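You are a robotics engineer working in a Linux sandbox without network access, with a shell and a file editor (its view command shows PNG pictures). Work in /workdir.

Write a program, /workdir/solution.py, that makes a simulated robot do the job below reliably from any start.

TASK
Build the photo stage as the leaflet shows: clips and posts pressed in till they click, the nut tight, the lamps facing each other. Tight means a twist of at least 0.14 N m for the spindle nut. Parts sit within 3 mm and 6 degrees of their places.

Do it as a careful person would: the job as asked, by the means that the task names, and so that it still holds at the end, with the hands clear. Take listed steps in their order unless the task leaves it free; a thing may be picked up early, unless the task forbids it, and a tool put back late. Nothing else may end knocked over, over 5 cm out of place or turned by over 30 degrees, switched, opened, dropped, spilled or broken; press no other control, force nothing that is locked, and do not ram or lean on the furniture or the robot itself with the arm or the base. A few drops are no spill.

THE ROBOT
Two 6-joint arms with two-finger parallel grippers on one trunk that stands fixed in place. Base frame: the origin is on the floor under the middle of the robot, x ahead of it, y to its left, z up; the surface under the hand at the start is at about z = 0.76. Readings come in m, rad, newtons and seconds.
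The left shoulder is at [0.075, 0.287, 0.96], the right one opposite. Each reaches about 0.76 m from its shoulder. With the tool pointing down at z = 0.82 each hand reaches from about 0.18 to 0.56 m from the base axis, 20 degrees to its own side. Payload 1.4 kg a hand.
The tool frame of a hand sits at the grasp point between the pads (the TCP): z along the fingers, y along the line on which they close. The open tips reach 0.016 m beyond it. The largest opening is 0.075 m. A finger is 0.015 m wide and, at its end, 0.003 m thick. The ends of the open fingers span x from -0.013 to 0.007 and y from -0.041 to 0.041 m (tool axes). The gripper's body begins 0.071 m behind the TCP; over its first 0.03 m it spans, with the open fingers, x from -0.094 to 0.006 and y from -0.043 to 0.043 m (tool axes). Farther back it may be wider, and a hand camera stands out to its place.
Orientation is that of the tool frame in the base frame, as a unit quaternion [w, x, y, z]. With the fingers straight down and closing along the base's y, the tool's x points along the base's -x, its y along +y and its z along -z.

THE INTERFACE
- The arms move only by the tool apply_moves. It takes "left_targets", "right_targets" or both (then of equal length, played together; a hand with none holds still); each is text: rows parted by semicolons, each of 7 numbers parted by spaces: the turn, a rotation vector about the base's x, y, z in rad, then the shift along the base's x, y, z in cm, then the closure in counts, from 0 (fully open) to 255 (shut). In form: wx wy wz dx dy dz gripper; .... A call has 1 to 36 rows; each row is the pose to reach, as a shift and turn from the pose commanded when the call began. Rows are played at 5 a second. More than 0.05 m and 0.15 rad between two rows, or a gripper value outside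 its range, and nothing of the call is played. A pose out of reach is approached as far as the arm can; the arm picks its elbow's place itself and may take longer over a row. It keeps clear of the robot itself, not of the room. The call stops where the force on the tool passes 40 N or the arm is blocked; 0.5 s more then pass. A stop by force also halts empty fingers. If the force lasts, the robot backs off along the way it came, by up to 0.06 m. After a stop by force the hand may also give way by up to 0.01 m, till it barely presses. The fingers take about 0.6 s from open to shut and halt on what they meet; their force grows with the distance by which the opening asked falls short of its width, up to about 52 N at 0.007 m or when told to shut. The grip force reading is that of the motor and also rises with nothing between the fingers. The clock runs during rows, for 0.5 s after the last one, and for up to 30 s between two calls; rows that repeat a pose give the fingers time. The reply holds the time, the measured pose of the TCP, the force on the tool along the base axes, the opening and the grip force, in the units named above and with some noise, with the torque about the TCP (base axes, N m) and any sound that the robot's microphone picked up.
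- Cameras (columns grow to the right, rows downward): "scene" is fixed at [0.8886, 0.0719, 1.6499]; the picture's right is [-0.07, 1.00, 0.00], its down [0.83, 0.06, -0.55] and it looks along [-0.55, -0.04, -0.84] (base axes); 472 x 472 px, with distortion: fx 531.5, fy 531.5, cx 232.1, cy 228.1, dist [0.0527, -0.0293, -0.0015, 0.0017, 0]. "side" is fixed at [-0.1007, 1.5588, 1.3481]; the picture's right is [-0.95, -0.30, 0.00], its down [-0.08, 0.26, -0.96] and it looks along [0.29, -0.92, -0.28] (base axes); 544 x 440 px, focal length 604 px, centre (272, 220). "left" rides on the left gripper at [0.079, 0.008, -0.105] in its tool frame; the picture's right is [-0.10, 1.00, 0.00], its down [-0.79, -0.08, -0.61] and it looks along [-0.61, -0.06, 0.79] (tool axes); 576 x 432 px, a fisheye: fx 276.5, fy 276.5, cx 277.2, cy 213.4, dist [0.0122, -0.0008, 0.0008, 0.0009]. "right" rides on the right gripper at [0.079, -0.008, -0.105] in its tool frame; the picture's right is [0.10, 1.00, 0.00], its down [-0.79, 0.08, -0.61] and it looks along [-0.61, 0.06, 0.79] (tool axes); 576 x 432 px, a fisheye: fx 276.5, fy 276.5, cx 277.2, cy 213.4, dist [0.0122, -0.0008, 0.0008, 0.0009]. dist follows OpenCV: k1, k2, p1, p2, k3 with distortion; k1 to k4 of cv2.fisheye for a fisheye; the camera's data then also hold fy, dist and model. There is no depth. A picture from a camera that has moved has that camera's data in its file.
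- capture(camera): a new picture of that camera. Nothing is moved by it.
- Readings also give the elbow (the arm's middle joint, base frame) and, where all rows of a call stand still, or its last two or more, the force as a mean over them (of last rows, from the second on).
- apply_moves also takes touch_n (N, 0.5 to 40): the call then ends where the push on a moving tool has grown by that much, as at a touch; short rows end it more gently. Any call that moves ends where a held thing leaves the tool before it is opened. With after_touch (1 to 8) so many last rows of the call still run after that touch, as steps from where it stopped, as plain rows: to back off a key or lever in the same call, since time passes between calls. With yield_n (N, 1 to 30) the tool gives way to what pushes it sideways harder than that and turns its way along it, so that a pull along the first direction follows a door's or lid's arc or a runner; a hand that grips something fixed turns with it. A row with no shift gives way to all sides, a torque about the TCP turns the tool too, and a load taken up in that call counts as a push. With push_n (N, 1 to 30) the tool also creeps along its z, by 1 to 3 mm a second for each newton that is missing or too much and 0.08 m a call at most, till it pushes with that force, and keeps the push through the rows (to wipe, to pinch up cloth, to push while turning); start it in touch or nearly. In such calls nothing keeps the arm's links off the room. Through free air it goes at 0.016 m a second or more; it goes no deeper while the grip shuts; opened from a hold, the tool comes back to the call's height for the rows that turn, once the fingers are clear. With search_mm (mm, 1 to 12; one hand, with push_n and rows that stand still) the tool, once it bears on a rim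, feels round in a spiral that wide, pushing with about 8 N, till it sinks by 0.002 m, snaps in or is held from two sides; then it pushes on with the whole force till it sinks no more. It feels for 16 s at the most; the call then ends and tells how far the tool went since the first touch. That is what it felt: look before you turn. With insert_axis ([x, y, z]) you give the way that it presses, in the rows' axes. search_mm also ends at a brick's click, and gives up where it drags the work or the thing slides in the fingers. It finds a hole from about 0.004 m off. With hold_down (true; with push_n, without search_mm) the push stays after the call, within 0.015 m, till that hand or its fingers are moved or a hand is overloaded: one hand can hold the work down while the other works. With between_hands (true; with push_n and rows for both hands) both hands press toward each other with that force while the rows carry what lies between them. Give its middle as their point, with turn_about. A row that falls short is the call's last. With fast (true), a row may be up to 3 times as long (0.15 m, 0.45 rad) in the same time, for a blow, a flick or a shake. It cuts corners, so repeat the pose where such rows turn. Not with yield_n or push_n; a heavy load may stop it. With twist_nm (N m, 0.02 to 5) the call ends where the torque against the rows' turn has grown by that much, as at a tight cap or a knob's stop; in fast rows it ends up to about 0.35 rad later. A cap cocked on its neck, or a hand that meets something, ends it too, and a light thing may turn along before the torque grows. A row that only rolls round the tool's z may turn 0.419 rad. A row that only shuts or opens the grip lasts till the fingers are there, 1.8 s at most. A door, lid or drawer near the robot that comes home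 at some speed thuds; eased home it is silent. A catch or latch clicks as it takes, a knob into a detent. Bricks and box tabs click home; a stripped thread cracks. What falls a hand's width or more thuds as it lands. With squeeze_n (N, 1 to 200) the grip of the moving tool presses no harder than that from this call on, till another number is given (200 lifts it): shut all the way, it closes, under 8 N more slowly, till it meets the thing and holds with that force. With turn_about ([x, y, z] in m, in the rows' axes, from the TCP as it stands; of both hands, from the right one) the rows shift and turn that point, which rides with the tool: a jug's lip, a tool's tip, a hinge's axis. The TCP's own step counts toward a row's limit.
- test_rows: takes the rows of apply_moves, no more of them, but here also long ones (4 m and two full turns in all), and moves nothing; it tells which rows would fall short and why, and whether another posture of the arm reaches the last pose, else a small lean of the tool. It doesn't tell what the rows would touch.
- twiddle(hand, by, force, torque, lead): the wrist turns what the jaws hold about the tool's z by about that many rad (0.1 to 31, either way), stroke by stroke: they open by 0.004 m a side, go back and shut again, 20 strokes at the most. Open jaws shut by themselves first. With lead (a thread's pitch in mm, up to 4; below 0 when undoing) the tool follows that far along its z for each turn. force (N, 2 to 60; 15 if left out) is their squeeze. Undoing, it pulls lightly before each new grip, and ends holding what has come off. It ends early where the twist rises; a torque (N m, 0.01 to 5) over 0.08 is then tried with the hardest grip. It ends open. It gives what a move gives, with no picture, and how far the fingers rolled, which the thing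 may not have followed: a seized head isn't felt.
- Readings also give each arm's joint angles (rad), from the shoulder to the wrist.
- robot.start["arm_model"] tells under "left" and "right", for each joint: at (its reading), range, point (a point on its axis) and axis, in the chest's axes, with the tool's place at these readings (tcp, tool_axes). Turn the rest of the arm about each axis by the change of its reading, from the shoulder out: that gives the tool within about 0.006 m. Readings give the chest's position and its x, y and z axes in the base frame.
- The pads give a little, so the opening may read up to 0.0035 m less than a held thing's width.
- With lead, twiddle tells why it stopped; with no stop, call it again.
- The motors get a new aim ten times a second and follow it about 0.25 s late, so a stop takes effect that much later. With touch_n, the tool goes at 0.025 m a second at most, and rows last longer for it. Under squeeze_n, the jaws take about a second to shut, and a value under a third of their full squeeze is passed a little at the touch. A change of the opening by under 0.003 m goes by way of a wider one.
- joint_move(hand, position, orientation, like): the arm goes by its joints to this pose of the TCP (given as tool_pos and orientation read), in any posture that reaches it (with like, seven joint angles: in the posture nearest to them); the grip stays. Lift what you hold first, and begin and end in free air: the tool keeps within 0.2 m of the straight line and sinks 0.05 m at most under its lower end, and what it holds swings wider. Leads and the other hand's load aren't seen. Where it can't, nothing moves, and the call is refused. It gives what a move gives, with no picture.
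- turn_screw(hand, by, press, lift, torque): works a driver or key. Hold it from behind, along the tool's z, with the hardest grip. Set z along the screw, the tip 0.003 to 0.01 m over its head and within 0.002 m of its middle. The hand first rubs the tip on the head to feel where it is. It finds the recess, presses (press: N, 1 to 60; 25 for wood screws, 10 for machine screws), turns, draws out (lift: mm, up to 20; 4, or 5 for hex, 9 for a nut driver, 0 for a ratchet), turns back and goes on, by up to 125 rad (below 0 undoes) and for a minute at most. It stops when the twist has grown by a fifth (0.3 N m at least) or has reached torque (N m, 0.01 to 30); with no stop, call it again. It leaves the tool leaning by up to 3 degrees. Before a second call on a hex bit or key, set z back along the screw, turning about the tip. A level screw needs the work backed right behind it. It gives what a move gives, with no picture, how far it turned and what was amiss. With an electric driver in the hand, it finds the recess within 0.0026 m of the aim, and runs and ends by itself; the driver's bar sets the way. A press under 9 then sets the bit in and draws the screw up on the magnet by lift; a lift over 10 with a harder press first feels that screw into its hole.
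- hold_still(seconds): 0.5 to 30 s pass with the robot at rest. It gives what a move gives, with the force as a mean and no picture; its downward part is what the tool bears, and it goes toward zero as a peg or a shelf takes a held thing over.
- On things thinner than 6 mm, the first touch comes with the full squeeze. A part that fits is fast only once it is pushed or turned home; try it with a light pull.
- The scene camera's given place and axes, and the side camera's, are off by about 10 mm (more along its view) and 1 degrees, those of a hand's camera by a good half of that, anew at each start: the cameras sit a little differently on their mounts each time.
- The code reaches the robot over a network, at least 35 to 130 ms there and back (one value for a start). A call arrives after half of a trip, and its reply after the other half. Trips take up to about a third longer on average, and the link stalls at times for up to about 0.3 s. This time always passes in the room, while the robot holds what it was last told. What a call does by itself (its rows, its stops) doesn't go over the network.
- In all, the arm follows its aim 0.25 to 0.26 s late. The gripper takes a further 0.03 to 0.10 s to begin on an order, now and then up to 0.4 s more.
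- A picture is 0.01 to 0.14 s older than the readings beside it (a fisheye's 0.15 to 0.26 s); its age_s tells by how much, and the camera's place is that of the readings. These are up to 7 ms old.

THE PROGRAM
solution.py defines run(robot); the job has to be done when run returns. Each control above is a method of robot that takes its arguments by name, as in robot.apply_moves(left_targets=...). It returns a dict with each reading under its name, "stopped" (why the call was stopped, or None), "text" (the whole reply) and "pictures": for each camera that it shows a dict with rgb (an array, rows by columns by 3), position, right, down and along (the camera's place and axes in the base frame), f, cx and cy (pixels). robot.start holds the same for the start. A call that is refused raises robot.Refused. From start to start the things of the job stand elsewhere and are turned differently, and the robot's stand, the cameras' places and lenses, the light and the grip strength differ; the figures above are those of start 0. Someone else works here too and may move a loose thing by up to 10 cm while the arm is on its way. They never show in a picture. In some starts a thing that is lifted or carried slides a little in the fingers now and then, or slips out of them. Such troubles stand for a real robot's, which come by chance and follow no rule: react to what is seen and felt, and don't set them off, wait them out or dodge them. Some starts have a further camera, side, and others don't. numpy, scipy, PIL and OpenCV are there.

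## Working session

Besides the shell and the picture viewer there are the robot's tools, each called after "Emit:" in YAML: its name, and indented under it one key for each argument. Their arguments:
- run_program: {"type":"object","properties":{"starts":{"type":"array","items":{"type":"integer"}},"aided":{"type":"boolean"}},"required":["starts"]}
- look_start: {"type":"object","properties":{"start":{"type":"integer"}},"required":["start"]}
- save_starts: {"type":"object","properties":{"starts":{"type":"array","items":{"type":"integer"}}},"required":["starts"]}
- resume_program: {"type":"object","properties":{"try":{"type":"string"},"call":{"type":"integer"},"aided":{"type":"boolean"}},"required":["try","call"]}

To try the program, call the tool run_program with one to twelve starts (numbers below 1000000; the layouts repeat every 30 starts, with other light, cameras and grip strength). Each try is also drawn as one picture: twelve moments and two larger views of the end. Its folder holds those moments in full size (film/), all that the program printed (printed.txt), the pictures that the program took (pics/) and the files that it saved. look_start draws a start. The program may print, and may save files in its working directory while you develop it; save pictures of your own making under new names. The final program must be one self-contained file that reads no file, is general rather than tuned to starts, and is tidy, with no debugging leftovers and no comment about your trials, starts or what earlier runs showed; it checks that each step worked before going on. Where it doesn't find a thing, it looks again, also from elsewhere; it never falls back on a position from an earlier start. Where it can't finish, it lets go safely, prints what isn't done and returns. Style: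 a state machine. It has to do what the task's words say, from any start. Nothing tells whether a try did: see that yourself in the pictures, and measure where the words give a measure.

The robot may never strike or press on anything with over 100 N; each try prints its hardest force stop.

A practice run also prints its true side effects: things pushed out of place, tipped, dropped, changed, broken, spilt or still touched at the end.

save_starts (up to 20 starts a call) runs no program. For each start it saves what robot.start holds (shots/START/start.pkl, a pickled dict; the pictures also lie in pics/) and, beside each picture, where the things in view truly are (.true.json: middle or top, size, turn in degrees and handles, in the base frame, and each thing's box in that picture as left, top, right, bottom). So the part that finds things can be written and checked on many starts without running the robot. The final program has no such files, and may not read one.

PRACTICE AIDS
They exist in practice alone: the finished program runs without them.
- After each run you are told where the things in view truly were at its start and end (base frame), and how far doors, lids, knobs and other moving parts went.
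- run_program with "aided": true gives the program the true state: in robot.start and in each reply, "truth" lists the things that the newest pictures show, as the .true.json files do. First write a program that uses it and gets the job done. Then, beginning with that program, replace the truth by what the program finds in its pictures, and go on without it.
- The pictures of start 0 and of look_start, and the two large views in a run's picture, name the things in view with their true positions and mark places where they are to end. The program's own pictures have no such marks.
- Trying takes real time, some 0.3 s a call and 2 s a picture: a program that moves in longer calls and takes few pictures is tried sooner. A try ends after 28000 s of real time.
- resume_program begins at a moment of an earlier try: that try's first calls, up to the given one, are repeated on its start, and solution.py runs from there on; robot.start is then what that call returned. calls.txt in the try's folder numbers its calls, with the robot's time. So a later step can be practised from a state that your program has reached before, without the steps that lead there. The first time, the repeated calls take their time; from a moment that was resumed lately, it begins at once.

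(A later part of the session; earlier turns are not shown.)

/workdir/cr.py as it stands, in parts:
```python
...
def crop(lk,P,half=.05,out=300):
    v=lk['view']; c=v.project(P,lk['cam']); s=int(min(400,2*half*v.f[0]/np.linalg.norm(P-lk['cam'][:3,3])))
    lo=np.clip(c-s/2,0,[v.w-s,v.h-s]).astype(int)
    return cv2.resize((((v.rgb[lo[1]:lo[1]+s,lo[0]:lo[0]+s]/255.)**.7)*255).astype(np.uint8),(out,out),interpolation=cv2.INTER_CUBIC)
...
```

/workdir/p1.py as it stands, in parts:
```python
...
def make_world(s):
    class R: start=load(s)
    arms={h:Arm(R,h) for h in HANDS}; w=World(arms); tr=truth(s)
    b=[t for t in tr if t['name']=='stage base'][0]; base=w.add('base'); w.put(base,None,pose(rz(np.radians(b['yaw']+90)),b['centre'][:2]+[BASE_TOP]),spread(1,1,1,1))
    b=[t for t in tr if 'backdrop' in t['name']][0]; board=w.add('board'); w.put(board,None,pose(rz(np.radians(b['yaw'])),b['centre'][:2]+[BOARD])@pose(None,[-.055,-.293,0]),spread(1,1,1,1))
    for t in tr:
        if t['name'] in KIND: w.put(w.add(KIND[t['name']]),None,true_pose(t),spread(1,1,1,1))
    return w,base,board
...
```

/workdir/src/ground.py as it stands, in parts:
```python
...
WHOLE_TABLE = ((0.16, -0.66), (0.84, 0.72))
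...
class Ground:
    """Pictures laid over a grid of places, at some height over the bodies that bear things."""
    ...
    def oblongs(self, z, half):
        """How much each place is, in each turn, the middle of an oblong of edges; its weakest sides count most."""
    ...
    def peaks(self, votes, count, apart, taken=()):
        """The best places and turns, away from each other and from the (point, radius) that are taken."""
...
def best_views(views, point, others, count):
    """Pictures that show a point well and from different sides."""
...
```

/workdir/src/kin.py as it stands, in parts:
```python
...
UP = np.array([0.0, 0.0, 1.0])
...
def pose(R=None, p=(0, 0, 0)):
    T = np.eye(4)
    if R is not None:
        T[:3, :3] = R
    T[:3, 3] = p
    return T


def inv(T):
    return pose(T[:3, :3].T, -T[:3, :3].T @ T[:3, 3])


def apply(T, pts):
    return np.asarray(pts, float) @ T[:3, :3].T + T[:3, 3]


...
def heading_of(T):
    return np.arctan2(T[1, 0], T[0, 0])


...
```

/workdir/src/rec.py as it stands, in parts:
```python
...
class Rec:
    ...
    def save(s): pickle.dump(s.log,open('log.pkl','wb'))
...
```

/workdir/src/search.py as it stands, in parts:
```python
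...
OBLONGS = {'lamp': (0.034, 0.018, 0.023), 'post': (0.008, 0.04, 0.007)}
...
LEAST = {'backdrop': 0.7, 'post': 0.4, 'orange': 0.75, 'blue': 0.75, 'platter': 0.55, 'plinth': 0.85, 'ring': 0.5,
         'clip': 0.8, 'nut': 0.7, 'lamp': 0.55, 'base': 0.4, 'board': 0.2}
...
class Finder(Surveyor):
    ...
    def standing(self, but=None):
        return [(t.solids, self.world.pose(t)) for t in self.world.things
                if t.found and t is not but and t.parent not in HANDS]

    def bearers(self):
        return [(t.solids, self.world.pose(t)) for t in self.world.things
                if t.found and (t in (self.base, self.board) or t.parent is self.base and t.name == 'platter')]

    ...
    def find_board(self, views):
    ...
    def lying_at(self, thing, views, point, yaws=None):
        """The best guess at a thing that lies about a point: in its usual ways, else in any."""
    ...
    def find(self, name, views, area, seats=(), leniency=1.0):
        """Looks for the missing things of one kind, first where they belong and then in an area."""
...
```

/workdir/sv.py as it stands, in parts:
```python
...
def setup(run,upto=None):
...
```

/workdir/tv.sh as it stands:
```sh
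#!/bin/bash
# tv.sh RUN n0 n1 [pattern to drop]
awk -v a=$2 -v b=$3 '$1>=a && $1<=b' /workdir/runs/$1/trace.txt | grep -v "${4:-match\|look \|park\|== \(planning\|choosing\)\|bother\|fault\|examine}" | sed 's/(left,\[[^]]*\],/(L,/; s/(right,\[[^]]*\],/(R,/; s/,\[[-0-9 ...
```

```bash
cd /workdir; cat src/fit.py; cat sv.py; cat cr.py; grep "look " runs/014_start19/trace.txt | awk '$1<80 || ($1>540 && $1<700)' | awk '{printf "%s:%s:%s ",$1,$4,$6}'
```

```text
# ---------------------------------------------------------------- shapes and their outlines

# name: (usual colour, direction in colour space that tells it from an unknown ground)
PAINTS = {
    'white': ((215, 208, 195), (1, 1, 1)), 'black': ((12, 10, 8), (-1, -1, -1)),
    'finger': ((38, 34, 30), (-1, -1, -1)), 'plate': ((85, 82, 80), None),
    'steel': ((140, 135, 128), None), 'slate': ((55, 56, 62), None), 'wood': ((170, 125, 75), None),
    'yellow': ((190, 155, 20), (1, 1, -2)), 'brass': ((150, 115, 40), (1, 0.6, -1.6)),
    'red': ((175, 35, 25), (2, -1, -1)), 'orange': ((215, 100, 20), (1, -0.2, -0.8)),
    'blue': ((40, 75, 160), (-1, -0.3, 1.3)), 'green': ((30, 95, 35), (-1, 2, -1)),
    'lens': ((150, 125, 75), None), 'board': ((105, 103, 98), None), 'bore': ((90, 70, 30), None),
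}
# name: (lowest hue, highest hue, least saturation)
TINTS = {'yellow': (39, 60, 0.5), 'brass': (33, 54, 0.35), 'wood': (24, 43, 0.28), 'orange': (15, 35, 0.62),
         'red': (-10, 14, 0.48), 'blue': (200, 240, 0.24), 'green': (90, 150, 0.33)}
PAINT_NAMES = list(PAINTS)
PAINT_RGB = np.array([p[0] for p in PAINTS.values()], float)
BORE = PAINT_NAMES.index('bore')
PAINT_AXIS = unit([p[1] or (0, 0, 0) for p in PAINTS.values()])


class Hull:
    """A convex solid; lengths are given in mm."""

    def __init__(self, paint, corners, edges=()):
        self.paint = PAINT_NAMES.index(paint)
        self.corners = np.array(corners, float) / 1000
        self.planes = np.unique(ConvexHull(self.corners).equations.round(7), axis=0)
        self.edges = np.array(edges, int).reshape(-1, 2)
        self.middle = (self.corners.min(0) + self.corners.max(0)) / 2
        self.size = np.linalg.norm(self.corners - self.middle, axis=1).max()
        self.thick = np.ptp(self.corners, axis=0).min() > 0.0005

    def hit(self, o, d):
        n, off = self.planes[:, :3], self.planes[:, 3]
        slope = n @ d.T + 1e-14
        t = -(n @ o + off)[:, None] / slope
        enter = np.where(slope < 0, t, -np.inf)
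        near, far = enter.max(0), np.where(slope >= 0, t, np.inf).min(0)
        return np.where((near < far) & (near > 0), near, np.inf), n[enter.argmax(0)]

    def lines(self, eye, step):
        return segments(self.corners[self.edges[:, 0]], self.corners[self.edges[:, 1]], step)

    def depth(self, P):
        return (self.planes[:, :3] @ P.reshape(-1, 3).T + self.planes[:, 3:]).max(0).reshape(P.shape[:-1])


class Disc:
    """An upright cylinder; lengths are given in mm."""

    def __init__(self, paint, r, z0, z1, at=(0, 0)):
        self.paint = PAINT_NAMES.index(paint)
        self.r, self.z0, self.z1, self.at = r / 1000, z0 / 1000, z1 / 1000, np.array(at) / 1000
        self.middle = np.r_[self.at, (self.z0 + self.z1) / 2]
        self.size = np.hypot(self.r, (self.z1 - self.z0) / 2)
        self.thick = self.z1 - self.z0 > 0.0005

    def hit(self, o, d):
        c = o[:2] - self.at
        a, b = (d[:, :2] ** 2).sum(1) + 1e-12, d[:, :2] @ c
        disc = b * b - a * (c @ c - self.r ** 2)
        root = np.sqrt(np.maximum(disc, 0))
        dz = np.where(np.abs(d[:, 2]) < 1e-12, 1e-12, d[:, 2])
        t0, t1 = (self.z0 - o[2]) / dz, (self.z1 - o[2]) / dz
        wall, cap = (-b - root) / a, np.minimum(t0, t1)
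        near, far = np.maximum(wall, cap), np.minimum((-b + root) / a, np.maximum(t0, t1))
        n = np.zeros_like(d)
        n[:, :2] = (c + d[:, :2] * near[:, None]) / self.r * (wall > cap)[:, None]
        n[:, 2] = -np.sign(dz) * (wall <= cap)
        return np.where((disc > 0) & (near < far) & (near > 0), near, np.inf), n

    def lines(self, eye, step):
        a = np.linspace(0, 2 * np.pi, max(12, int(2 * np.pi * self.r / step)), endpoint=False)
        ring, along = np.c_[np.cos(a), np.sin(a), 0 * a], np.c_[-np.sin(a), np.cos(a), 0 * a]
        top, c, drop = np.r_[self.at, self.z1], eye[:2] - self.at, (self.z1 - self.z0) * UP
        out = [np.hstack([ring * self.r + top, along])]
        if self.thick:
            out.append(np.hstack([ring * self.r + top - drop, along]))
        if self.thick and np.linalg.norm(c) > self.r:
            b = np.arctan2(c[1], c[0]) + np.array([-1, 1]) * np.arccos(self.r / np.linalg.norm(c))
            ends = top + self.r * np.c_[np.cos(b), np.sin(b), 0 * b]
            out.append(segments(ends - drop, ends, step))
        return np.concatenate(out)

    def depth(self, P):
        side = np.linalg.norm(P[..., :2] - self.at, axis=-1) - self.r
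        return np.maximum(side, np.maximum(self.z0 - P[..., 2], P[..., 2] - self.z1))


def segments(A, B, step):
    """Points with their directions, six numbers a row, along the lines from A to B."""
    lengths = np.linalg.norm(B - A, axis=1)
    n = (lengths / step + 0.3).astype(int)
    k = np.repeat(np.arange(len(n)), n)
    s = (np.arange(len(k)) - (np.cumsum(n) - n)[k] + 1.0) / (n[k] + 1)
    return np.hstack([A[k] + s[:, None] * (B - A)[k], ((B - A) / lengths[:, None])[k]])


def box(paint, xs, ys, zs, drawn=True):
    corners = [(x, y, z) for z in zs for y in ys for x in xs]
    edges = [(a, a + k) for a in range(8) for k in (1, 2, 4) if not a & k]
    thin = [k for k, v in zip((1, 2, 4), (xs, ys, zs)) if abs(v[1] - v[0]) < 1]
    edges = [(a, b) for a, b in edges if all(a & b & k for k in thin)]
    return Hull(paint, corners, edges if drawn else ())


def prism(paint, profile, xs):
    """A convex profile in y and z, drawn out along x."""
    n = len(profile)
    edges = [(i + k, (i + 1) % n + k) for i in range(n) for k in (0, n)] + [(i, i + n) for i in range(n)]
    return Hull(paint, [(x, y, z) for x in xs for y, z in profile], edges)


def skin(solids):
    """Points along the edges of a shape."""
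    P = [s.lines(np.array([1.0, 0, 0]), 0.006)[:, :3] for s in solids if s.thick]
    return np.concatenate(P + [s.corners for s in solids if isinstance(s, Hull)])


def cast(bodies, eye, rays):
    """Distance, paint, normal and body of what the rays meet first; a body is (solids, pose)."""
    n = len(rays)
    dist, paint, normal, which = np.full(n, np.inf), np.full(n, -1), np.zeros((n, 3)), np.full(n, -1)
    for i, (solids, T) in enumerate(bodies):
        o = (eye - T[:3, 3]) @ T[:3, :3]
        c = np.array([s.middle for s in solids]) - o
        within = (c @ T[:3, :3].T @ rays.T) ** 2 > ((c * c).sum(1) - [s.size ** 2 for s in solids])[:, None]
        for s, near in zip(solids, map(np.flatnonzero, within)):
            if len(near):
                t, nrm = s.hit(o, rays[near] @ T[:3, :3])
                first = t < dist[near]
                k = near[first]
                dist[k], paint[k], normal[k], which[k] = t[first], s.paint, nrm[first] @ T[:3, :3].T, i
    return dist, paint, normal, which


class Outline:
    """Points on the edges of a shape that a camera sees, and the colour step to be expected at each."""

    def __init__(self, view, cam, solids, T, others=(), spacing=2.5, limit=420):
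        eye = apply(inv(T), cam[:3, 3])
        step = spacing * max(np.linalg.norm(eye - solids[0].middle), 0.06) / view.f[0]
        self.P, self.D = np.hsplit(np.concatenate([s.lines(eye, step) for s in solids]), 2)
        self.axis = np.zeros_like(self.P)
        self.weight, self.side = np.ones(len(self.P)), np.zeros(len(self.P))
        self.view, self.cam, self.paint = view, cam, PAINT_NAMES[solids[0].paint]
        self.keep(view.inside(self.at(T)[0], 5))
        if not len(self.P):
            return
        uv, n = self.at(T)
        reach = np.linalg.norm(self.P - eye, axis=1)
        offsets = np.array([-0.4, 0.4, -2.5, 2.5])[:, None, None]
        rays = view.bearing((uv + offsets * n).reshape(-1, 2)) @ cam[:3, :3].T
        dist, paint, normal, which = (v.reshape((4, len(uv)) + v.shape[1:])
                                      for v in cast([(solids, T)] + list(others), cam[:3, 3], rays))
        seen = (dist[:2].min(0) > reach - 0.0045) & (which[:2] == 0).any(0)
        seen &= ~((which[2:] > 0) & (dist[2:] < reach - 0.002)).any(0)
        turn = (normal[0] * normal[1]).sum(1)
        with np.errstate(invalid='ignore'):
            crease = (paint[0] == paint[1]) & ((turn < 0.6) | (np.abs(dist[0] - dist[1]) > 0.005) & (turn < 0.9))
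        a, b = paint[0], paint[1]
        both = (a >= 0) & (b >= 0)
        contrast = PAINT_RGB[b] - PAINT_RGB[a]
        lone = PAINT_AXIS[b] * (b >= 0)[:, None] - PAINT_AXIS[a] * (a >= 0)[:, None]
        sure = both & (np.linalg.norm(contrast, axis=1) > 110)
        vague = (a == BORE) | (b == BORE)
        self.axis = np.where(sure[:, None], unit(contrast), unit(lone)) * ~vague[:, None]
        self.weight = np.where(crease | vague, 0.4, 1.0)
        if self.paint in TINTS:
            self.side = np.diff(1.0 * (paint[2:] == solids[0].paint), axis=0)[0] * ~vague
        self.keep(seen & (crease | (a != b)))
        if len(self.P) > limit:
            self.keep(np.linspace(0, len(self.P) - 1, limit).astype(int))

    def keep(self, k):
        self.P, self.D, self.axis, self.weight, self.side = (v[k] for v in (self.P, self.D, self.axis, self.weight, self.side))

    def at(self, T):
        """Pixels and picture normals of the points."""
        M = inv(self.cam) @ T
        uv = self.view.lens(apply(M, self.P))
        d = unit(self.view.lens(apply(M, self.P + 1e-4 * self.D)) - uv)
        return uv, np.c_[-d[:, 1], d[:, 0]]

    def slopes(self, T):
        """Pixel shifts for a turn about the shape's origin and for a shift."""
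        lever, into = self.P @ T[:3, :3].T, inv(self.cam)
        moves = np.concatenate([np.cross(np.eye(3)[:, None], lever), np.repeat(np.eye(3)[:, None], len(lever), 1)])
        at = lever + T[:3, 3]
        return (self.view.lens(apply(into, at + 1e-5 * moves)) - self.view.lens(apply(into, at))).transpose(1, 2, 0) / 1e-5

    def strength(self, g):
        """How well colour gradients (..., point, colour) agree with the expected steps."""
        along = np.einsum('...pc,pc->...p', g, self.axis.astype(g.dtype))
        return np.where(self.axis.any(1), along, 0.8 * np.sqrt(np.einsum('...c,...c->...', g, g)))

    def filling(self, at, n):
        """How well the shape's colour lies within the points (..., point, pixel) and not beyond them, up to 1."""
        if not self.side.any():
            return 0.0
        inner, outer = (self.view.sample(at + k * n, tint(self.view, self.paint)) for k in (2.5, -2.5))
        return (inner - outer) @ self.side / np.abs(self.side).sum()


@functools.lru_cache(8)
def tint(view, paint):
    """How much each pixel is of a paint's colour, from 0 to 1."""
    hue, sat, level = cv2.split(cv2.cvtColor(cv2.GaussianBlur(colours(view), (0, 0), 0.7) / 255, cv2.COLOR_RGB2HSV))
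    if paint in TINTS:
        low, high, least = TINTS[paint]
        off = np.abs(hue - (low + high) / 2)
        parts = ((high - low) / 2 - np.minimum(off, 360 - off)) / 5 + 0.5, (sat - least) / 0.15 + 0.5, level / 0.08 - 1
    else:
        level /= np.percentile(level[::3, ::3], 98)
        parts = {'white': ((0.38 - sat) / 0.1, (level - 0.62) / 0.15),
                 'grey': ((0.45 - sat) / 0.12, (0.95 - level) / 0.15)}[paint]
    return np.prod(np.clip(parts, 0, 1), axis=0)


def edge_score(s):
    return np.maximum(s / (np.abs(s) + 0.05), -0.2)


def sweep(line, T, cov, tries=2500):
    """The pose within the spread at which the outline lies best on the picture's edges, and its score."""
    few = copy.copy(line)
    few.keep(np.linspace(0, len(line.P) - 1, min(len(line.P), 140)).astype(int))
    uv, n = few.at(T)
    J = few.slopes(T)
    w, V = np.linalg.eigh(cov)
    root = V * np.sqrt(np.maximum(w, 0))
    A = J @ root
    w, V = np.linalg.eigh(np.einsum('nia,nib->ab', A, A) / len(uv))
    pixels, V = np.sqrt(np.maximum(w[::-1][:4], 1e-9)), V[:, ::-1][:, :4]
    pitch = 1.3
    while np.prod(2 * np.floor(2.5 * pixels / pitch) + 1) > tries:
        pitch *= 1.08
    axes = [np.arange(-k, k + 1) * pitch / p for p, k in zip(pixels, np.floor(2.5 * pixels / pitch))]
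    grid = np.stack(np.meshgrid(*axes), -1).reshape(-1, 4)
    steps = grid @ (root @ V).T
    at, n = (uv + (steps @ J.reshape(-1, 6).T).reshape(len(steps), -1, 2)).astype(np.float32), n.astype(np.float32)
    gx, gy = (line.view.sample(at, g) * np.repeat(k[:, None], 3, 1) for g, k in zip(gradients(line.view), n.T))
    score = edge_score(few.strength(gx + gy)) @ few.weight / few.weight.sum()
    score += 0.7 * few.filling(at, n)
    best = np.argmax(score - 0.006 * (grid ** 2).sum(1))
    return nudged(T, steps[best]), score[best]


def find_edges(line, T, reach):
    """Along each normal: the offset of the nearest fitting edge, and its strength."""
    uv, n = line.at(T)
    t = np.arange(-reach - 2.0, reach + 2.01, 0.5)
    at = uv + t[:, None, None] * n
    side = np.c_[n[:, 1], -n[:, 0]] * 0.8
    profile = sum(line.view.sample(at + k * side) for k in (-1, 0, 1)) / 3
    g = (profile[3:-1] - profile[1:-3]) * 0.34 + (profile[4:] - profile[:-4]) * 0.33
    s = line.strength(g) / (functools.reduce(np.maximum, profile.T).mean(1) + 20)
    t = t[2:-2]
    peak = (s[1:-1] >= s[:-2]) & (s[1:-1] > s[2:])
    k = 1 + np.argmax(np.where(peak, s[1:-1], 0) * np.exp(-0.5 * (t[1:-1, None] / (0.7 * reach)) ** 2), axis=0)
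    i = np.arange(len(uv))
    a, b, c = s[k - 1, i], s[k, i], s[k + 1, i]
    found = peak[k - 1, i] & (b > 0.012)
    return t[k] + np.clip(0.25 * (a - c) / np.minimum(a - 2 * b + c, -1e-9), -0.5, 0.5), b * found


class Match:
    """A fitted pose, the information that the picture gave on it, and how well the outline is borne out."""

    def __init__(self, T, info=None, quality=0.0, count=0, score=0.0, line=None):
        self.T, self.quality, self.count, self.score, self.line = T, quality, count, score, line
        self.info = np.zeros((6, 6)) if info is None else info
        self.pull = np.zeros(6)


def fit(view, cam, solids, T0, cov, others=(), start=None, search=True, outline=Outline):
    """Fits a shape's outline to a picture, beginning at T0 with the spread cov."""
    T = T0 if start is None else start
    prior = np.linalg.inv(cov + 1e-12 * np.eye(6))
    line = outline(view, cam, solids, T, others)
    if len(line.P) < 10:
        return Match(T)
    if search:
        T = sweep(line, T, cov)[0]
    for i, reach in enumerate((4, 3, 3, 2, 2, 2)):
        if i in (0, 3):
            line = outline(view, cam, solids, T, others)
            if len(line.P) < 10:
                return Match(T)
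        d, s = find_edges(line, T, reach)
        J = np.einsum('ni,nia->na', line.at(T)[1], line.slopes(T))
        base = line.weight * np.minimum(s / 0.08, 1) / 0.35 ** 2 / np.sqrt(max(1, len(d) / 12))
        e, away = np.zeros(6), offset(T, T0)
        for _ in range(5):
            w = base / (1 + ((d - J @ e) / (0.3 * reach)) ** 2) ** 2
            info = (J * w[:, None]).T @ J
            e = np.linalg.solve(info + prior, J.T @ (w * d) - prior @ away)
        T = nudged(T, e)
    left = d - J @ e
    good = (s > 0.02) & (np.abs(left) < 1.0)
    match = Match(T, info, good @ line.weight / line.weight.sum(), int(good.sum()),
                  (edge_score(s) * np.exp(-0.5 * (left / 0.8) ** 2)) @ line.weight / line.weight.sum(), line)
    match.score += 0.7 * line.filling(*line.at(T))
    match.pull = J.T @ (w * left) + info @ offset(T, T0)
    return match
from lg import *
import time,resource
class Dummy:
    Refused=Exception
    def __init__(s,n): s.start=load(n)
def setup(run,upto=None):
    L=getlog(run); job=Job(Dummy(0)); w=job.world
    first=[e['n'] for e in L if e.get('kind')=='state' and e['state']=='choosing'][0]
    E=[e for e in looks(run,L) if e['n']<=first]; last=E[-1]
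    w.errors=last['errors']; w.put(job.base,None,last['things'][0][3],spread(.05,1,5,.3))
    for hand in HANDS:
        k=w.k[hand][MOUNT]; w.P[k,k]=0.0005**2
    for e in E[2:]:
        arms={}
        for h in HANDS: arms[h]=copy.copy(job.arms[h]); arms[h].__dict__.update(e['arms'][h])
        job.shots.append((e['view'],arms))
    job.review()
    truth={}
    for e in E:
        for t in e['truth'] or []: truth[(t['name'],tuple(np.round(t['centre'],2)))]=t
    return job,[v for v,_ in job.shots],list(truth.values())
KIND={'bearing ring':'ring','white platter':'platter','spindle nut':'nut','red plinth':'plinth','lamp post':'post','yellow card clip':'clip','lamp head':'lamp','orange filter':'orange','blue filter':'blue','green backdrop':'backdrop'}
if __name__=='__main__':
  for run in sys.argv[1:]:
    t0=time.process_time(); job,views,truth=setup(run); print(run,len(views),'review %.1f'%(time.process_time()-t0))
    st=Finder.settle; sc={}
    def settle(self,thing,guess): sc[thing]=guess.score; st(self,thing,guess)
    Finder.settle=settle
    t0=time.process_time(); job.find_board(views); print('board %.1f'%(time.process_time()-t0),job.board.T[:3,3],np.degrees(heading_of(job.board.T)).round(1))
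    for name in LEAST:
        t0=time.process_time(); job.find(name,views,WHOLE_TABLE); s=''
        for t in job.things:
            if t.name==name:
                if not t.found: s+=' MISSING'; continue
                m=apply(t.T,t.kind.middle); c=[x for x in truth if KIND.get(x['name'])==name]
                x=min(c,key=lambda x:np.linalg.norm(m[:2]-x['centre'][:2])) if c else None
                s+=' | s %.2f z %s'%(sc[t],t.T[:3,2].round(2))+(' err %s yaw %.0f (true %.0f tilt %.0f)'%(((m-x['centre'])*1000).round(1),np.degrees(heading_of(t.T)),x['yaw'],x['tilt']) if x else '')
        if s: print('  %-8s %.1fs'%(name,time.process_time()-t0),s)
    Finder.settle=st
    print('maxrss',resource.getrusage(0).ru_maxrss//1024)
"""python cr.py run thing n n n ... : crops round a thing (as estimated)"""
from lg import *
def crop(lk,P,half=.05,out=300):
    v=lk['view']; c=v.project(P,lk['cam']); s=int(min(400,2*half*v.f[0]/np.linalg.norm(P-lk['cam'][:3,3])))
    lo=np.clip(c-s/2,0,[v.w-s,v.h-s]).astype(int)
    return cv2.resize((((v.rgb[lo[1]:lo[1]+s,lo[0]:lo[0]+s]/255.)**.7)*255).astype(np.uint8),(out,out),interpolation=cv2.INTER_CUBIC)
if __name__=='__main__':
    run,name=sys.argv[1:3]; L=getlog(run); V={e['n']:e for e in looks(run,L)}; ims=[]
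    for n in map(int,sys.argv[3:]):
        m=[e for e in L if e.get('kind')=='match' and e['thing']==name and e['view']==n]
        P=apply(m[0]['T0'],KINDS[name].middle)
        ims.append((str(n),crop(V[n],P)))
    save('cr',ims,4,300,300)
5:left:1 8:right:2 12:left:3 16:left:4 19:left:5 22:left:6 25:left:7 28:left:8 31:left:9 35:right:10 38:right:11 42:right:12 45:right:13 48:right:14 51:right:15 55:right:16 58:right:17 61:right:18 64:right:19 68:left:20 71:left:21 74:left:22 77:left:23 547:right:65 556:right:66 561:right:67 565:right:68 568:right:69 572:right:70 584:right:71 588:right:72 592:right:73 595:right:74 598:right:75 617:right:76 620:right:77 623:right:78 626:right:79 645:right:80 648:right:81 654:left:82 659:right:83 662:right:84 665:right:85 669:left:86 672:left:87 676:left:88 679:left:89 689:left:90 696:left:91 698:right:92 
```

```bash
cd /workdir; cat lg.py | head -40; cat > r3.py <<'E'
from sv import *
from cr import crop
job,views,truth=setup(sys.argv[1])
job.find_board(views)
for name in LEAST:
    if name!='lamp': job.find(name,views,WHOLE_TABLE)
th=[t for t in job.things if t.name=='lamp'][0]
ground=Ground(views,WHOLE_TABLE,job.bearers()); votes=ground.oblongs(OBLONGS['lamp'][0],OBLONGS['lamp'][1:])
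taken=[(apply(job.world.pose(t),t.kind.middle),min(0.8*t.kind.size,0.02)) for t in job.world.things if t.found and t.kind.holds]
ims=[]
for p,yaw,v in ground.peaks(votes,7,.025,taken):
    g=job.lying_at(th,views,p,yaw+np.arange(4)*np.pi/2)
    print(p.round(3),'vote %.2f'%v,g and ('score %.2f'%g.score,np.round(g.scores,2),apply(g.T,g.kind.middle).round(3),g.T[:3,2].round(2)))
    for view in best_views(views,p+.012*UP,job.standing(),5)[:3]: ims.append(('%.2f %.2f'%tuple(p[:2]),crop(dict(view=view,cam=view.cam),p+.015*UP,out=200)))
save('cr',ims,6,200,200)
print([ (t['centre'],t['yaw'],t['tilt']) for t in truth if t['name']=='lamp head'])
E
./py r3.py 014_start19; ls v/cr*
```

```text
from dev import *
def getlog(run):
    L=pickle.load(open(f'/workdir/runs/{run}/log.pkl','rb'))
    return L
def looks(run,L=None):
    L=L or getlog(run);out=[]
    caps={e['n']:e for e in L if e['name']=='capture'}
    files=sorted(f for f in glob.glob(f'/workdir/runs/{run}/pics/*.png') if not os.path.basename(f).startswith('000'))
    files.sort(key=lambda f:int(os.path.basename(f).split('_')[0]))
    for e,f in zip([e for e in L if e.get('kind')=='look'],files):
        p=dict(caps[e['n']]['reply']['pictures'][e['hand']]);p['rgb']=cv2.imread(f)[...,::-1].copy();e['view']=View(p);e['view'].hand=e['hand'];e['file']=f;e['truth']=caps[e['n']]['reply'].get('truth');out.append(e)
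    return out
[ 0.23  -0.053  0.766] vote 0.31 ('score 0.55', array([0.44, 0.54, 0.7 , 0.54, 0.54]), array([ 0.223, -0.055,  0.783]), array([-0.06, -0.04,  1.  ]))
[0.653 0.482 0.76 ] vote 0.24 ('score 0.50', array([0.5]), array([0.656, 0.479, 0.783]), array([-0.2 , -0.06,  0.98]))
[ 0.498 -0.515  0.76 ] vote 0.20 ('score 0.52', array([0.56]), array([ 0.498, -0.516,  0.782]), array([1.  , 0.07, 0.06]))
[ 0.268 -0.138  0.766] vote 0.20 ('score 0.73', array([0.72, 0.69, 0.6 , 0.88, 0.78]), array([ 0.266, -0.138,  0.784]), array([ 0.02, -0.01,  1.  ]))
[ 0.62  -0.063  0.76 ] vote 0.16 ('score 0.29', array([0.3 , 0.39, 0.23, 0.22, 0.3 ]), array([ 0.618, -0.058,  0.775]), array([0.04, 0.1 , 0.99]))
[0.25  0.345 0.766] vote 0.15 ('score 0.25', array([0.41, 0.36, 0.1 ]), array([0.253, 0.343, 0.781]), array([0.03, 1.  , 0.01]))
[ 0.503 -0.585  0.76 ] vote 0.14 ('score 0.63', array([0.67]), array([ 0.503, -0.583,  0.777]), array([ 0.04, -0.01, -1.  ]))
[([0.227, -0.052, 0.784], -153.0, 0), ([0.274, -0.133, 0.784], 58.0, 0)]
v/cr.png
```

View /workdir/v/cr.png

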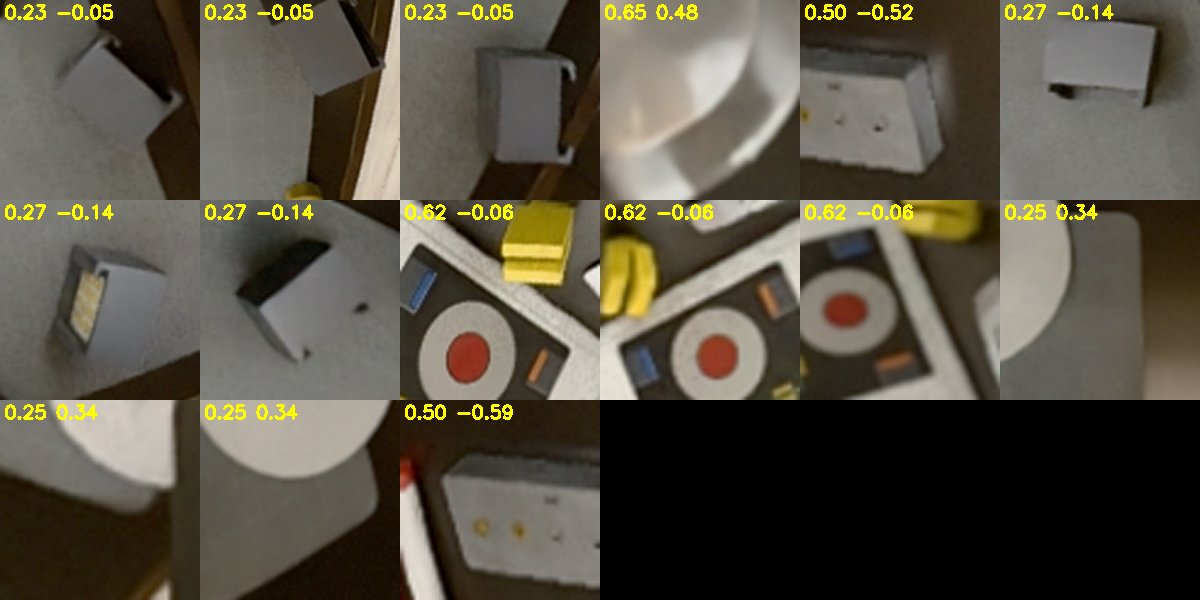

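```bash
cd /workdir; cat > r4.py <<'E'
from p1 import *
rows={}
for s in range(30):
    w,base,board=make_world(s)
    for t in w.things[2:]:
        rows.setdefault(t.name,[]).append(apply(inv(board.T),apply(t.T,t.kind.middle))[:2])
    print(s,board.T[:2,3].round(3),round(np.degrees(heading_of(board.T))),end='; ')
print()
for n,P in rows.items():
    P=np.array(P)*1000; print(n,len(P),P.min(0).round(),P.max(0).round())
E
./py r4.py
```

```text
0 [0.432 0.05 ] 0; 1 [0.432 0.15 ] 0; 2 [0.382 0.1  ] 0; 3 [0.432 0.   ] 0; 4 [0.432 0.   ] 0; 5 [0.382 0.05 ] 0; 6 [0.382 0.1  ] 0; 7 [0.382 0.   ] 0; 8 [0.432 0.2  ] 0; 9 [0.382 0.15 ] 0; 10 [0.382 0.15 ] 0; 11 [0.432 0.1  ] 0; 12 [0.432 0.05 ] 0; 13 [0.332 0.05 ] 0; 14 [0.382 0.05 ] 0; 15 [0.382 0.1  ] 0; 16 [0.432 0.2  ] 0; 17 [0.432 0.1  ] 0; 18 [0.432 0.05 ] 0; 19 [0.382 0.05 ] 0; 20 [0.382 0.2  ] 0; 21 [0.432 0.15 ] 0; 22 [0.482 0.05 ] 0; 23 [0.382 0.1  ] 0; 24 [0.518 0.048] -45; 25 [0.382 0.2  ] 0; 26 [0.432 0.15 ] 0; 27 [0.382 0.05 ] 0; 28 [0.382 0.15 ] 0; 29 [0.432 0.15 ] 0; 
ring 30 [ 54. 165.] [190. 242.]
platter 30 [-142.  134.] [ 13. 255.]
plinth 30 [-176. -393.] [ 16. 104.]
backdrop 30 [ 55. 293.] [ 55. 293.]
lamp 60 [-181. -424.] [ 40. 106.]
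orange 30 [  34. -261.] [  35. -259.]
blue 30 [  34. -197.] [  35. -195.]
nut 30 [-184. -239.] [ -2. 391.]
clip 60 [  74. -289.] [221. -10.]
post 60 [ 112. -208.] [ 112. -172.]
```

```bash
cd /workdir; W=210 ./tv.sh 014_start19 735 866 "look \|park\|== \(planning\|choosing\)\|fault\|examine\|match base\|dip\|push\|aim_at\|mistaken\|match post"
```

```text
735 1578 [733] reach (right) -> 0.001706 | [ -0.2 0.6 -41.8] mm [-123.4 -78.5 -82.7] 
737 1581 [735] close_on (lamp,right,Grasp) -> True width 45.5 of 46.0
737 1581 [729] grip (lamp,Opt(right 0.00 w46 z[-0.0541 -0.0482 -0.9974] at [ 0.2666 -0.1359 0.7661])) -> True 
738 1583 [738] plan ([ 0.3896 -0.0577 0.8487],right lamp,Grasp) -> Plan(Opt(right 0.00 w46 z[-0.0667 -0.0511 -0.9965] at [ 0.2643 -0.1376 0.8073]), seat, Opt(right 0.00 w46 z[-0.0016 -0.0635 -0.998 ] at [ 0.389
738 1583 == seating right lamp 
743 1594 match lamp q 0.66 n 187 s 0.46 [ 0.5 -0.3 -0.2] [0. 3.5 1.2]
743 1594 match lamp loose q 0.67 n 189 s 0.46 [ 0.5 -0.3 -0.3] [0. 3.5 1.2]
743 1594 [741] sight (right lamp,(right)) -> None | [ 1.8 -1.8 -0. ] mm [-1. 3.7 34.6]
745 1603 [744] watch (left,right lamp) -> True 
750 1608 match lamp q 0.66 n 189 s 0.44 [ 0.4 -0.2 -0. ] [ 0.1 0.4 -0.2]
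750 1608 match lamp loose q 0.66 n 189 s 0.44 [ 0.4 -0.4 -0.1] [ 0.2 0.4 -0.2]
752 1609 match lamp q 0.52 n 99 s 0.34 [-0. -0.2 -0. ] [ 0.6 -1.5 1.9]
752 1609 match lamp loose q 0.52 n 102 s 0.36 [ 3.8 -0.3 -0.1] [ 0.7 -4.1 0.9]
752 1609 [748] sight (right lamp,(right,left)) -> None | [ 1.2 -2.2 0.1] mm [ 1.9 2.3 24.2]
756 1615 [755] land (right lamp,(0,0)) -> None | [-0.9 -0.3 0.2] mm [-1.1 -1.2 4.9]
756 1615 [756] enter (right lamp) -> True | [-0.9 -0.3 0.2] mm [-1.1 -1.2 4.9]
760 1626 [756] slide_home (right lamp) -> False | [-0.9 -1.3 -1.2] mm [-0.1 1.1 4.8]
768 1635 match lamp q 0.64 n 184 s 0.43 [ 0.3 -0.1 -0. ] [ 0.1 0.4 -0.4]
768 1635 match lamp loose q 0.64 n 186 s 0.42 [ 0.3 -0.1 -0.1] [ 0.1 0.4 -0.3]
770 1637 match lamp q 0.50 n 95 s 0.34 [ 0.6 0. -0.1] [ 0.8 -1.3 2.6]
770 1637 match lamp loose q 0.46 n 90 s 0.33 [ 2.3 0. -0.4] [ 0.4 -5.3 1.6]
770 1637 [766] sight (right lamp,(right,left)) -> None | [ 0.5 -2.2 -0.2] mm [ 2. 2.8 25.4]
776 1646 [775] land (right lamp,(0,0)) -> None | [-1. 0.7 0.3] mm [-1.8 -1.1 4. ]
776 1646 [776] enter (right lamp) -> True | [-1. 0.7 0.3] mm [-1.8 -1.1 4. ]
780 1657 [776] slide_home (right lamp) -> True | [-1. -0.4 -1.5] mm [ 0. -0. 4.]
780 1657 [738] insert (right lamp) -> None | [-1. -0.4 -1.5] mm [ 0. -0. 4.]
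783 1661 == verifying right lamp 
785 1662 match lamp q 0.30 n 71 s 0.18 [ 0.8 0.3 -5.6] [-0.1 -1. 0.9]
785 1662 match lamp loose q 0.39 n 84 s 0.25 [ 2.2 0.9 -17.8] [-0.7 -0.9 -6.4]
793 1676 match lamp q 0.51 n 83 s 0.36 [2.3 1.2 6.5] [ 1. -2.3 -0.4]
793 1676 match lamp loose q 0.44 n 77 s 0.30 [-0.5 -2.9 4.3] [ -0.6 -0.8 -15. ]
793 1676 match lamp q 0.36 n 61 s 0.25 [0.2 0. 0.5] [0. 0.4 0. ]
793 1676 match lamp loose q 0.28 n 62 s 0.24 [-1.4 0.2 -3.1] [0.3 0.7 5.2]
793 1676 == turning right lamp 
796 1682 match lamp q 0.25 n 61 s 0.14 [-0.3 0.3 0.3] [ 0.3 -1. -0.7]
796 1682 match lamp loose q 0.32 n 72 s 0.19 [-0.3 1.5 -7.6] [ 1.6 10.8 0.2]
796 1682 [793] grip (lamp,Opt(right 0.00 w46 z[-0.0203 -0.0298 -0.9993] at [ 0.3914 -0.0595 0.8486])) RAISED Lost('the lamp is not where it was')
796 1682 [793] turn_straight (right lamp) RAISED Lost('the lamp is not where it was')
796 1682 TROUBLE the lamp is not where it was
796 1682 == retreating right lamp 
796 1682 == verifying right lamp 
798 1683 match lamp q 0.00 n 0 s 0.00 [-10.1 5.8 0.4] [ 33.4 78.9 -147.1]
798 1683 match lamp loose q 0.00 n 0 s 0.00 [-10.2 5.8 0.4] [ 33.3 79.2 -146.9]
804 1691 match lamp q 0.54 n 24 s 0.31 [ 7.9 41.4 2. ] [ 99.7 -40.3 47.8]
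804 1691 match lamp loose q 0.62 n 91 s 0.41 [ 5.1 -14.1 -2.6] [-71.6 -41.7 -48.2]
804 1691 match lamp q 0.33 n 50 s 0.22 [ 0.2 -0.6 0.5] [ 0.3 0.6 -3.2]
804 1691 match lamp loose q 0.29 n 52 s 0.24 [ -1.5 -0.3 -14. ] [ 1.6 0.2 20.5]
804 1691 == seeking right lamp 
813 1702 found lamp 0.67 [ 0.2901 -0.0803 0.7839] z [ 0. 0.0001 -1. ] x [-0.5791 0.8152 0. ]
813 1702 [804] seek (lamp) -> None 
813 1702 [813] plan ([ 0.3906 -0.0583 0.8488],right lamp,None) -> Plan(Opt(right 0.14 w46 z[-0.0404 0.0569 -0.9976] at [ 0.2901 -0.0803 0.8019]), board, Opt(right 1.09 w46 z[-0.0121 -0.0687 -0.9976] at [ 0.2707
813 1702 == taking right lamp 
816 1738 match lamp q 0.72 n 181 s 0.51 [-0.2 -0.5 -0.1] [ 0.8 6.1 -3.5]
816 1738 match lamp loose q 0.71 n 173 s 0.50 [-0.1 -0.6 -0.1] [ 0.8 6. -3.7]
821 1745 [817] reach (right) -> 0.0006643 | [-52.3 171.8 0.2] mm [-100.2 -15.9 -48.1] strain [ 0. 0. -0.31 0.01 0. 0. ]
823 1748 [821] close_on (lamp,right,Grasp) -> True width 49.6 of 46.0
823 1748 [813] grip (lamp,Opt(right 0.14 w46 z[-0.0404 0.0569 -0.9976] at [ 0.2901 -0.0803 0.8019])) -> True 
824 1750 [824] plan ([ 0.3905 -0.0588 0.849 ],right lamp,Grasp) -> Plan(Opt(right 0.00 w46 z[-0.0528 0.0411 -0.9978] at [ 0.2861 -0.0776 0.8408]), air, Opt(left 1.08 w36 z[ 0.1724 -0.985 -0.0088] at [ 0.3788 -0
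824 1750 == handing_over right lamp 
834 1770 match lamp q 0.36 n 147 s 0.25 [ 2. -1.4 -0.1] [-0.5 1.1 0.1]
834 1770 match lamp loose q 0.39 n 143 s 0.27 [ 9.3 -1.2 0.3] [-0.6 -1.9 -4.2]
837 1778 match lamp q 0.31 n 64 s 0.20 [0.2 1. 3. ] [-1.5 -1.9 2.5]
837 1778 match lamp loose q 0.28 n 58 s 0.16 [-0.3 0.6 3.1] [-2.4 -2. 15.8]
840 1782 [837] reach (left) -> 0.001052 | [-89.3 5. -10.7] mm [-18.5 29.1 112.8] strain [ 0. 0. -0.17 0. 0. 0. ]
843 1783 match lamp q 0.36 n 76 s 0.21 [0.4 0.8 2.9] [-1.5 -1.2 3. ]
843 1783 match lamp loose q 0.22 n 51 s 0.14 [-0.3 0.3 3.1] [-1.7 -2. 15.2]
845 1786 [824] hand_over (lamp,Opt(left 1.08 w36 z[ 0.1724 -0.985 -0.0088] at [ 0.3788 -0.0264 0.981 ])) RAISED Trouble('the left hand did not get the lamp')
845 1786 TROUBLE the left hand did not get the lamp
845 1786 == retreating right lamp 
846 1787 [846] plan ([ 0.3905 -0.0588 0.849 ],right lamp,Grasp) -> Plan(Opt(right 0.00 w46 z[ 0.1826 0.9819 -0.0508] at [ 0.3719 -0.0301 0.961 ]), air, Opt(left 1.30 w36 z[ 0.1724 -0.985 -0.0088] at [ 0.3788 -0
846 1787 == handing_over right lamp 
856 1807 match lamp q 0.33 n 134 s 0.24 [ 2.2 -1.2 -0.6] [-1. -0.6 0.1]
856 1807 match lamp loose q 0.35 n 128 s 0.26 [ 8.8 -1.7 2.3] [ 1. 2.7 -1.8]
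859 1815 match lamp q 0.32 n 66 s 0.20 [-0. 1.1 2.7] [-1.4 -2.4 3.1]
859 1815 match lamp loose q 0.16 n 40 s 0.12 [-0.9 0.5 2.7] [-2.2 -2.7 14.4]
860 1816 [859] reach (left) -> 0.00148 | [-89.1 4.7 -11. ] mm [-17.4 29.7 113.9] strain [0. 0. 0. 0.06 0. 0. ]
862 1817 match lamp q 0.35 n 74 s 0.23 [-0.4 1.2 2.2] [-1.8 -2.4 3.3]
862 1817 match lamp loose q 0.20 n 46 s 0.15 [-1.3 0.2 2.4] [-2.2 -2.8 15.8]
864 1820 [846] hand_over (lamp,Opt(left 1.30 w36 z[ 0.1724 -0.985 -0.0088] at [ 0.3788 -0.0264 0.981 ])) RAISED Trouble('the left hand did not get the lamp')
864 1820 TROUBLE the left hand did not get the lamp
864 1820 == retreating right lamp 
865 1821 [865] plan ([ 0.3905 -0.0588 0.849 ],right lamp,Grasp) -> Plan(Opt(right 0.00 w46 z[ 0.1816 0.9823 -0.0457] at [ 0.3729 -0.0289 0.9623]), air, Opt(left 1.92 w36 z[ 0.0799 -0.8993 -0.43 ] at [ 0.4477 -0
865 1821 == handing_over right lamp 
```

```bash
cd /workdir; grep -n "TROUBLE\|STOP\|REFUSED" runs/014_start13/trace.txt | cut -c1-160 | head -60
```

```text
174:132 309 TROUBLE the left hand was stopped on its way
413:443 956 TROUBLE the left hand did not get the clip
671:922 1753 TROUBLE the left lamp does not go into its seat
703:954 1807 TROUBLE out of reach of the left hand
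720:970 1844 TROUBLE the left hand was stopped on its way
729:974 1850 TROUBLE the lamp is not where it was
808:1040 1979 TROUBLE the base is not to be seen
863:1083 2061 TROUBLE the base is not to be seen
918:1126 2142 TROUBLE the base is not to be seen
973:1169 2222 TROUBLE the base is not to be seen
1004:1183 2248 TROUBLE out of reach of the right hand
1006:1184 2252 STOP None ['right hand out of reach, approached as far as the arm can']
1008:1188 2258 STOP None ['right hand out of reach, approached as far as the arm can']
1010:1192 2264 STOP None ['right hand out of reach, approached as far as the arm can']
1014:1195 2268 TROUBLE the right hand was stopped on its way
1016:1196 2272 STOP None ['right hand out of reach, approached as far as the arm can']
1017:1196 2272 REFUSED joint_move it found no way there; nothing moved
1019:1201 2281 STOP None ['right hand out of reach, approached as far as the arm can']
1023:1204 2284 TROUBLE the right hand was stopped on its way
1025:1205 2288 STOP None ['right hand out of reach, approached as far as the arm can']
1027:1209 2294 STOP None ['right hand out of reach, approached as far as the arm can']
1029:1213 2299 STOP None ['right hand out of reach, approached as far as the arm can']
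1033:1216 2303 TROUBLE the right hand was stopped on its way
1048:1229 2330 TROUBLE the lamp is not where it was
1072:1249 2377 TROUBLE the right hand did not get the lamp
1096:1270 2419 TROUBLE the right hand did not get the lamp
1107:1281 2436 TROUBLE the right hand did not get the lamp
1295:1570 2944 TROUBLE the right lamp does not go into its seat
1440:1794 3288 TROUBLE the right lamp does not go into its seat
1584:2047 3673 TROUBLE the right lamp does not go into its seat
```

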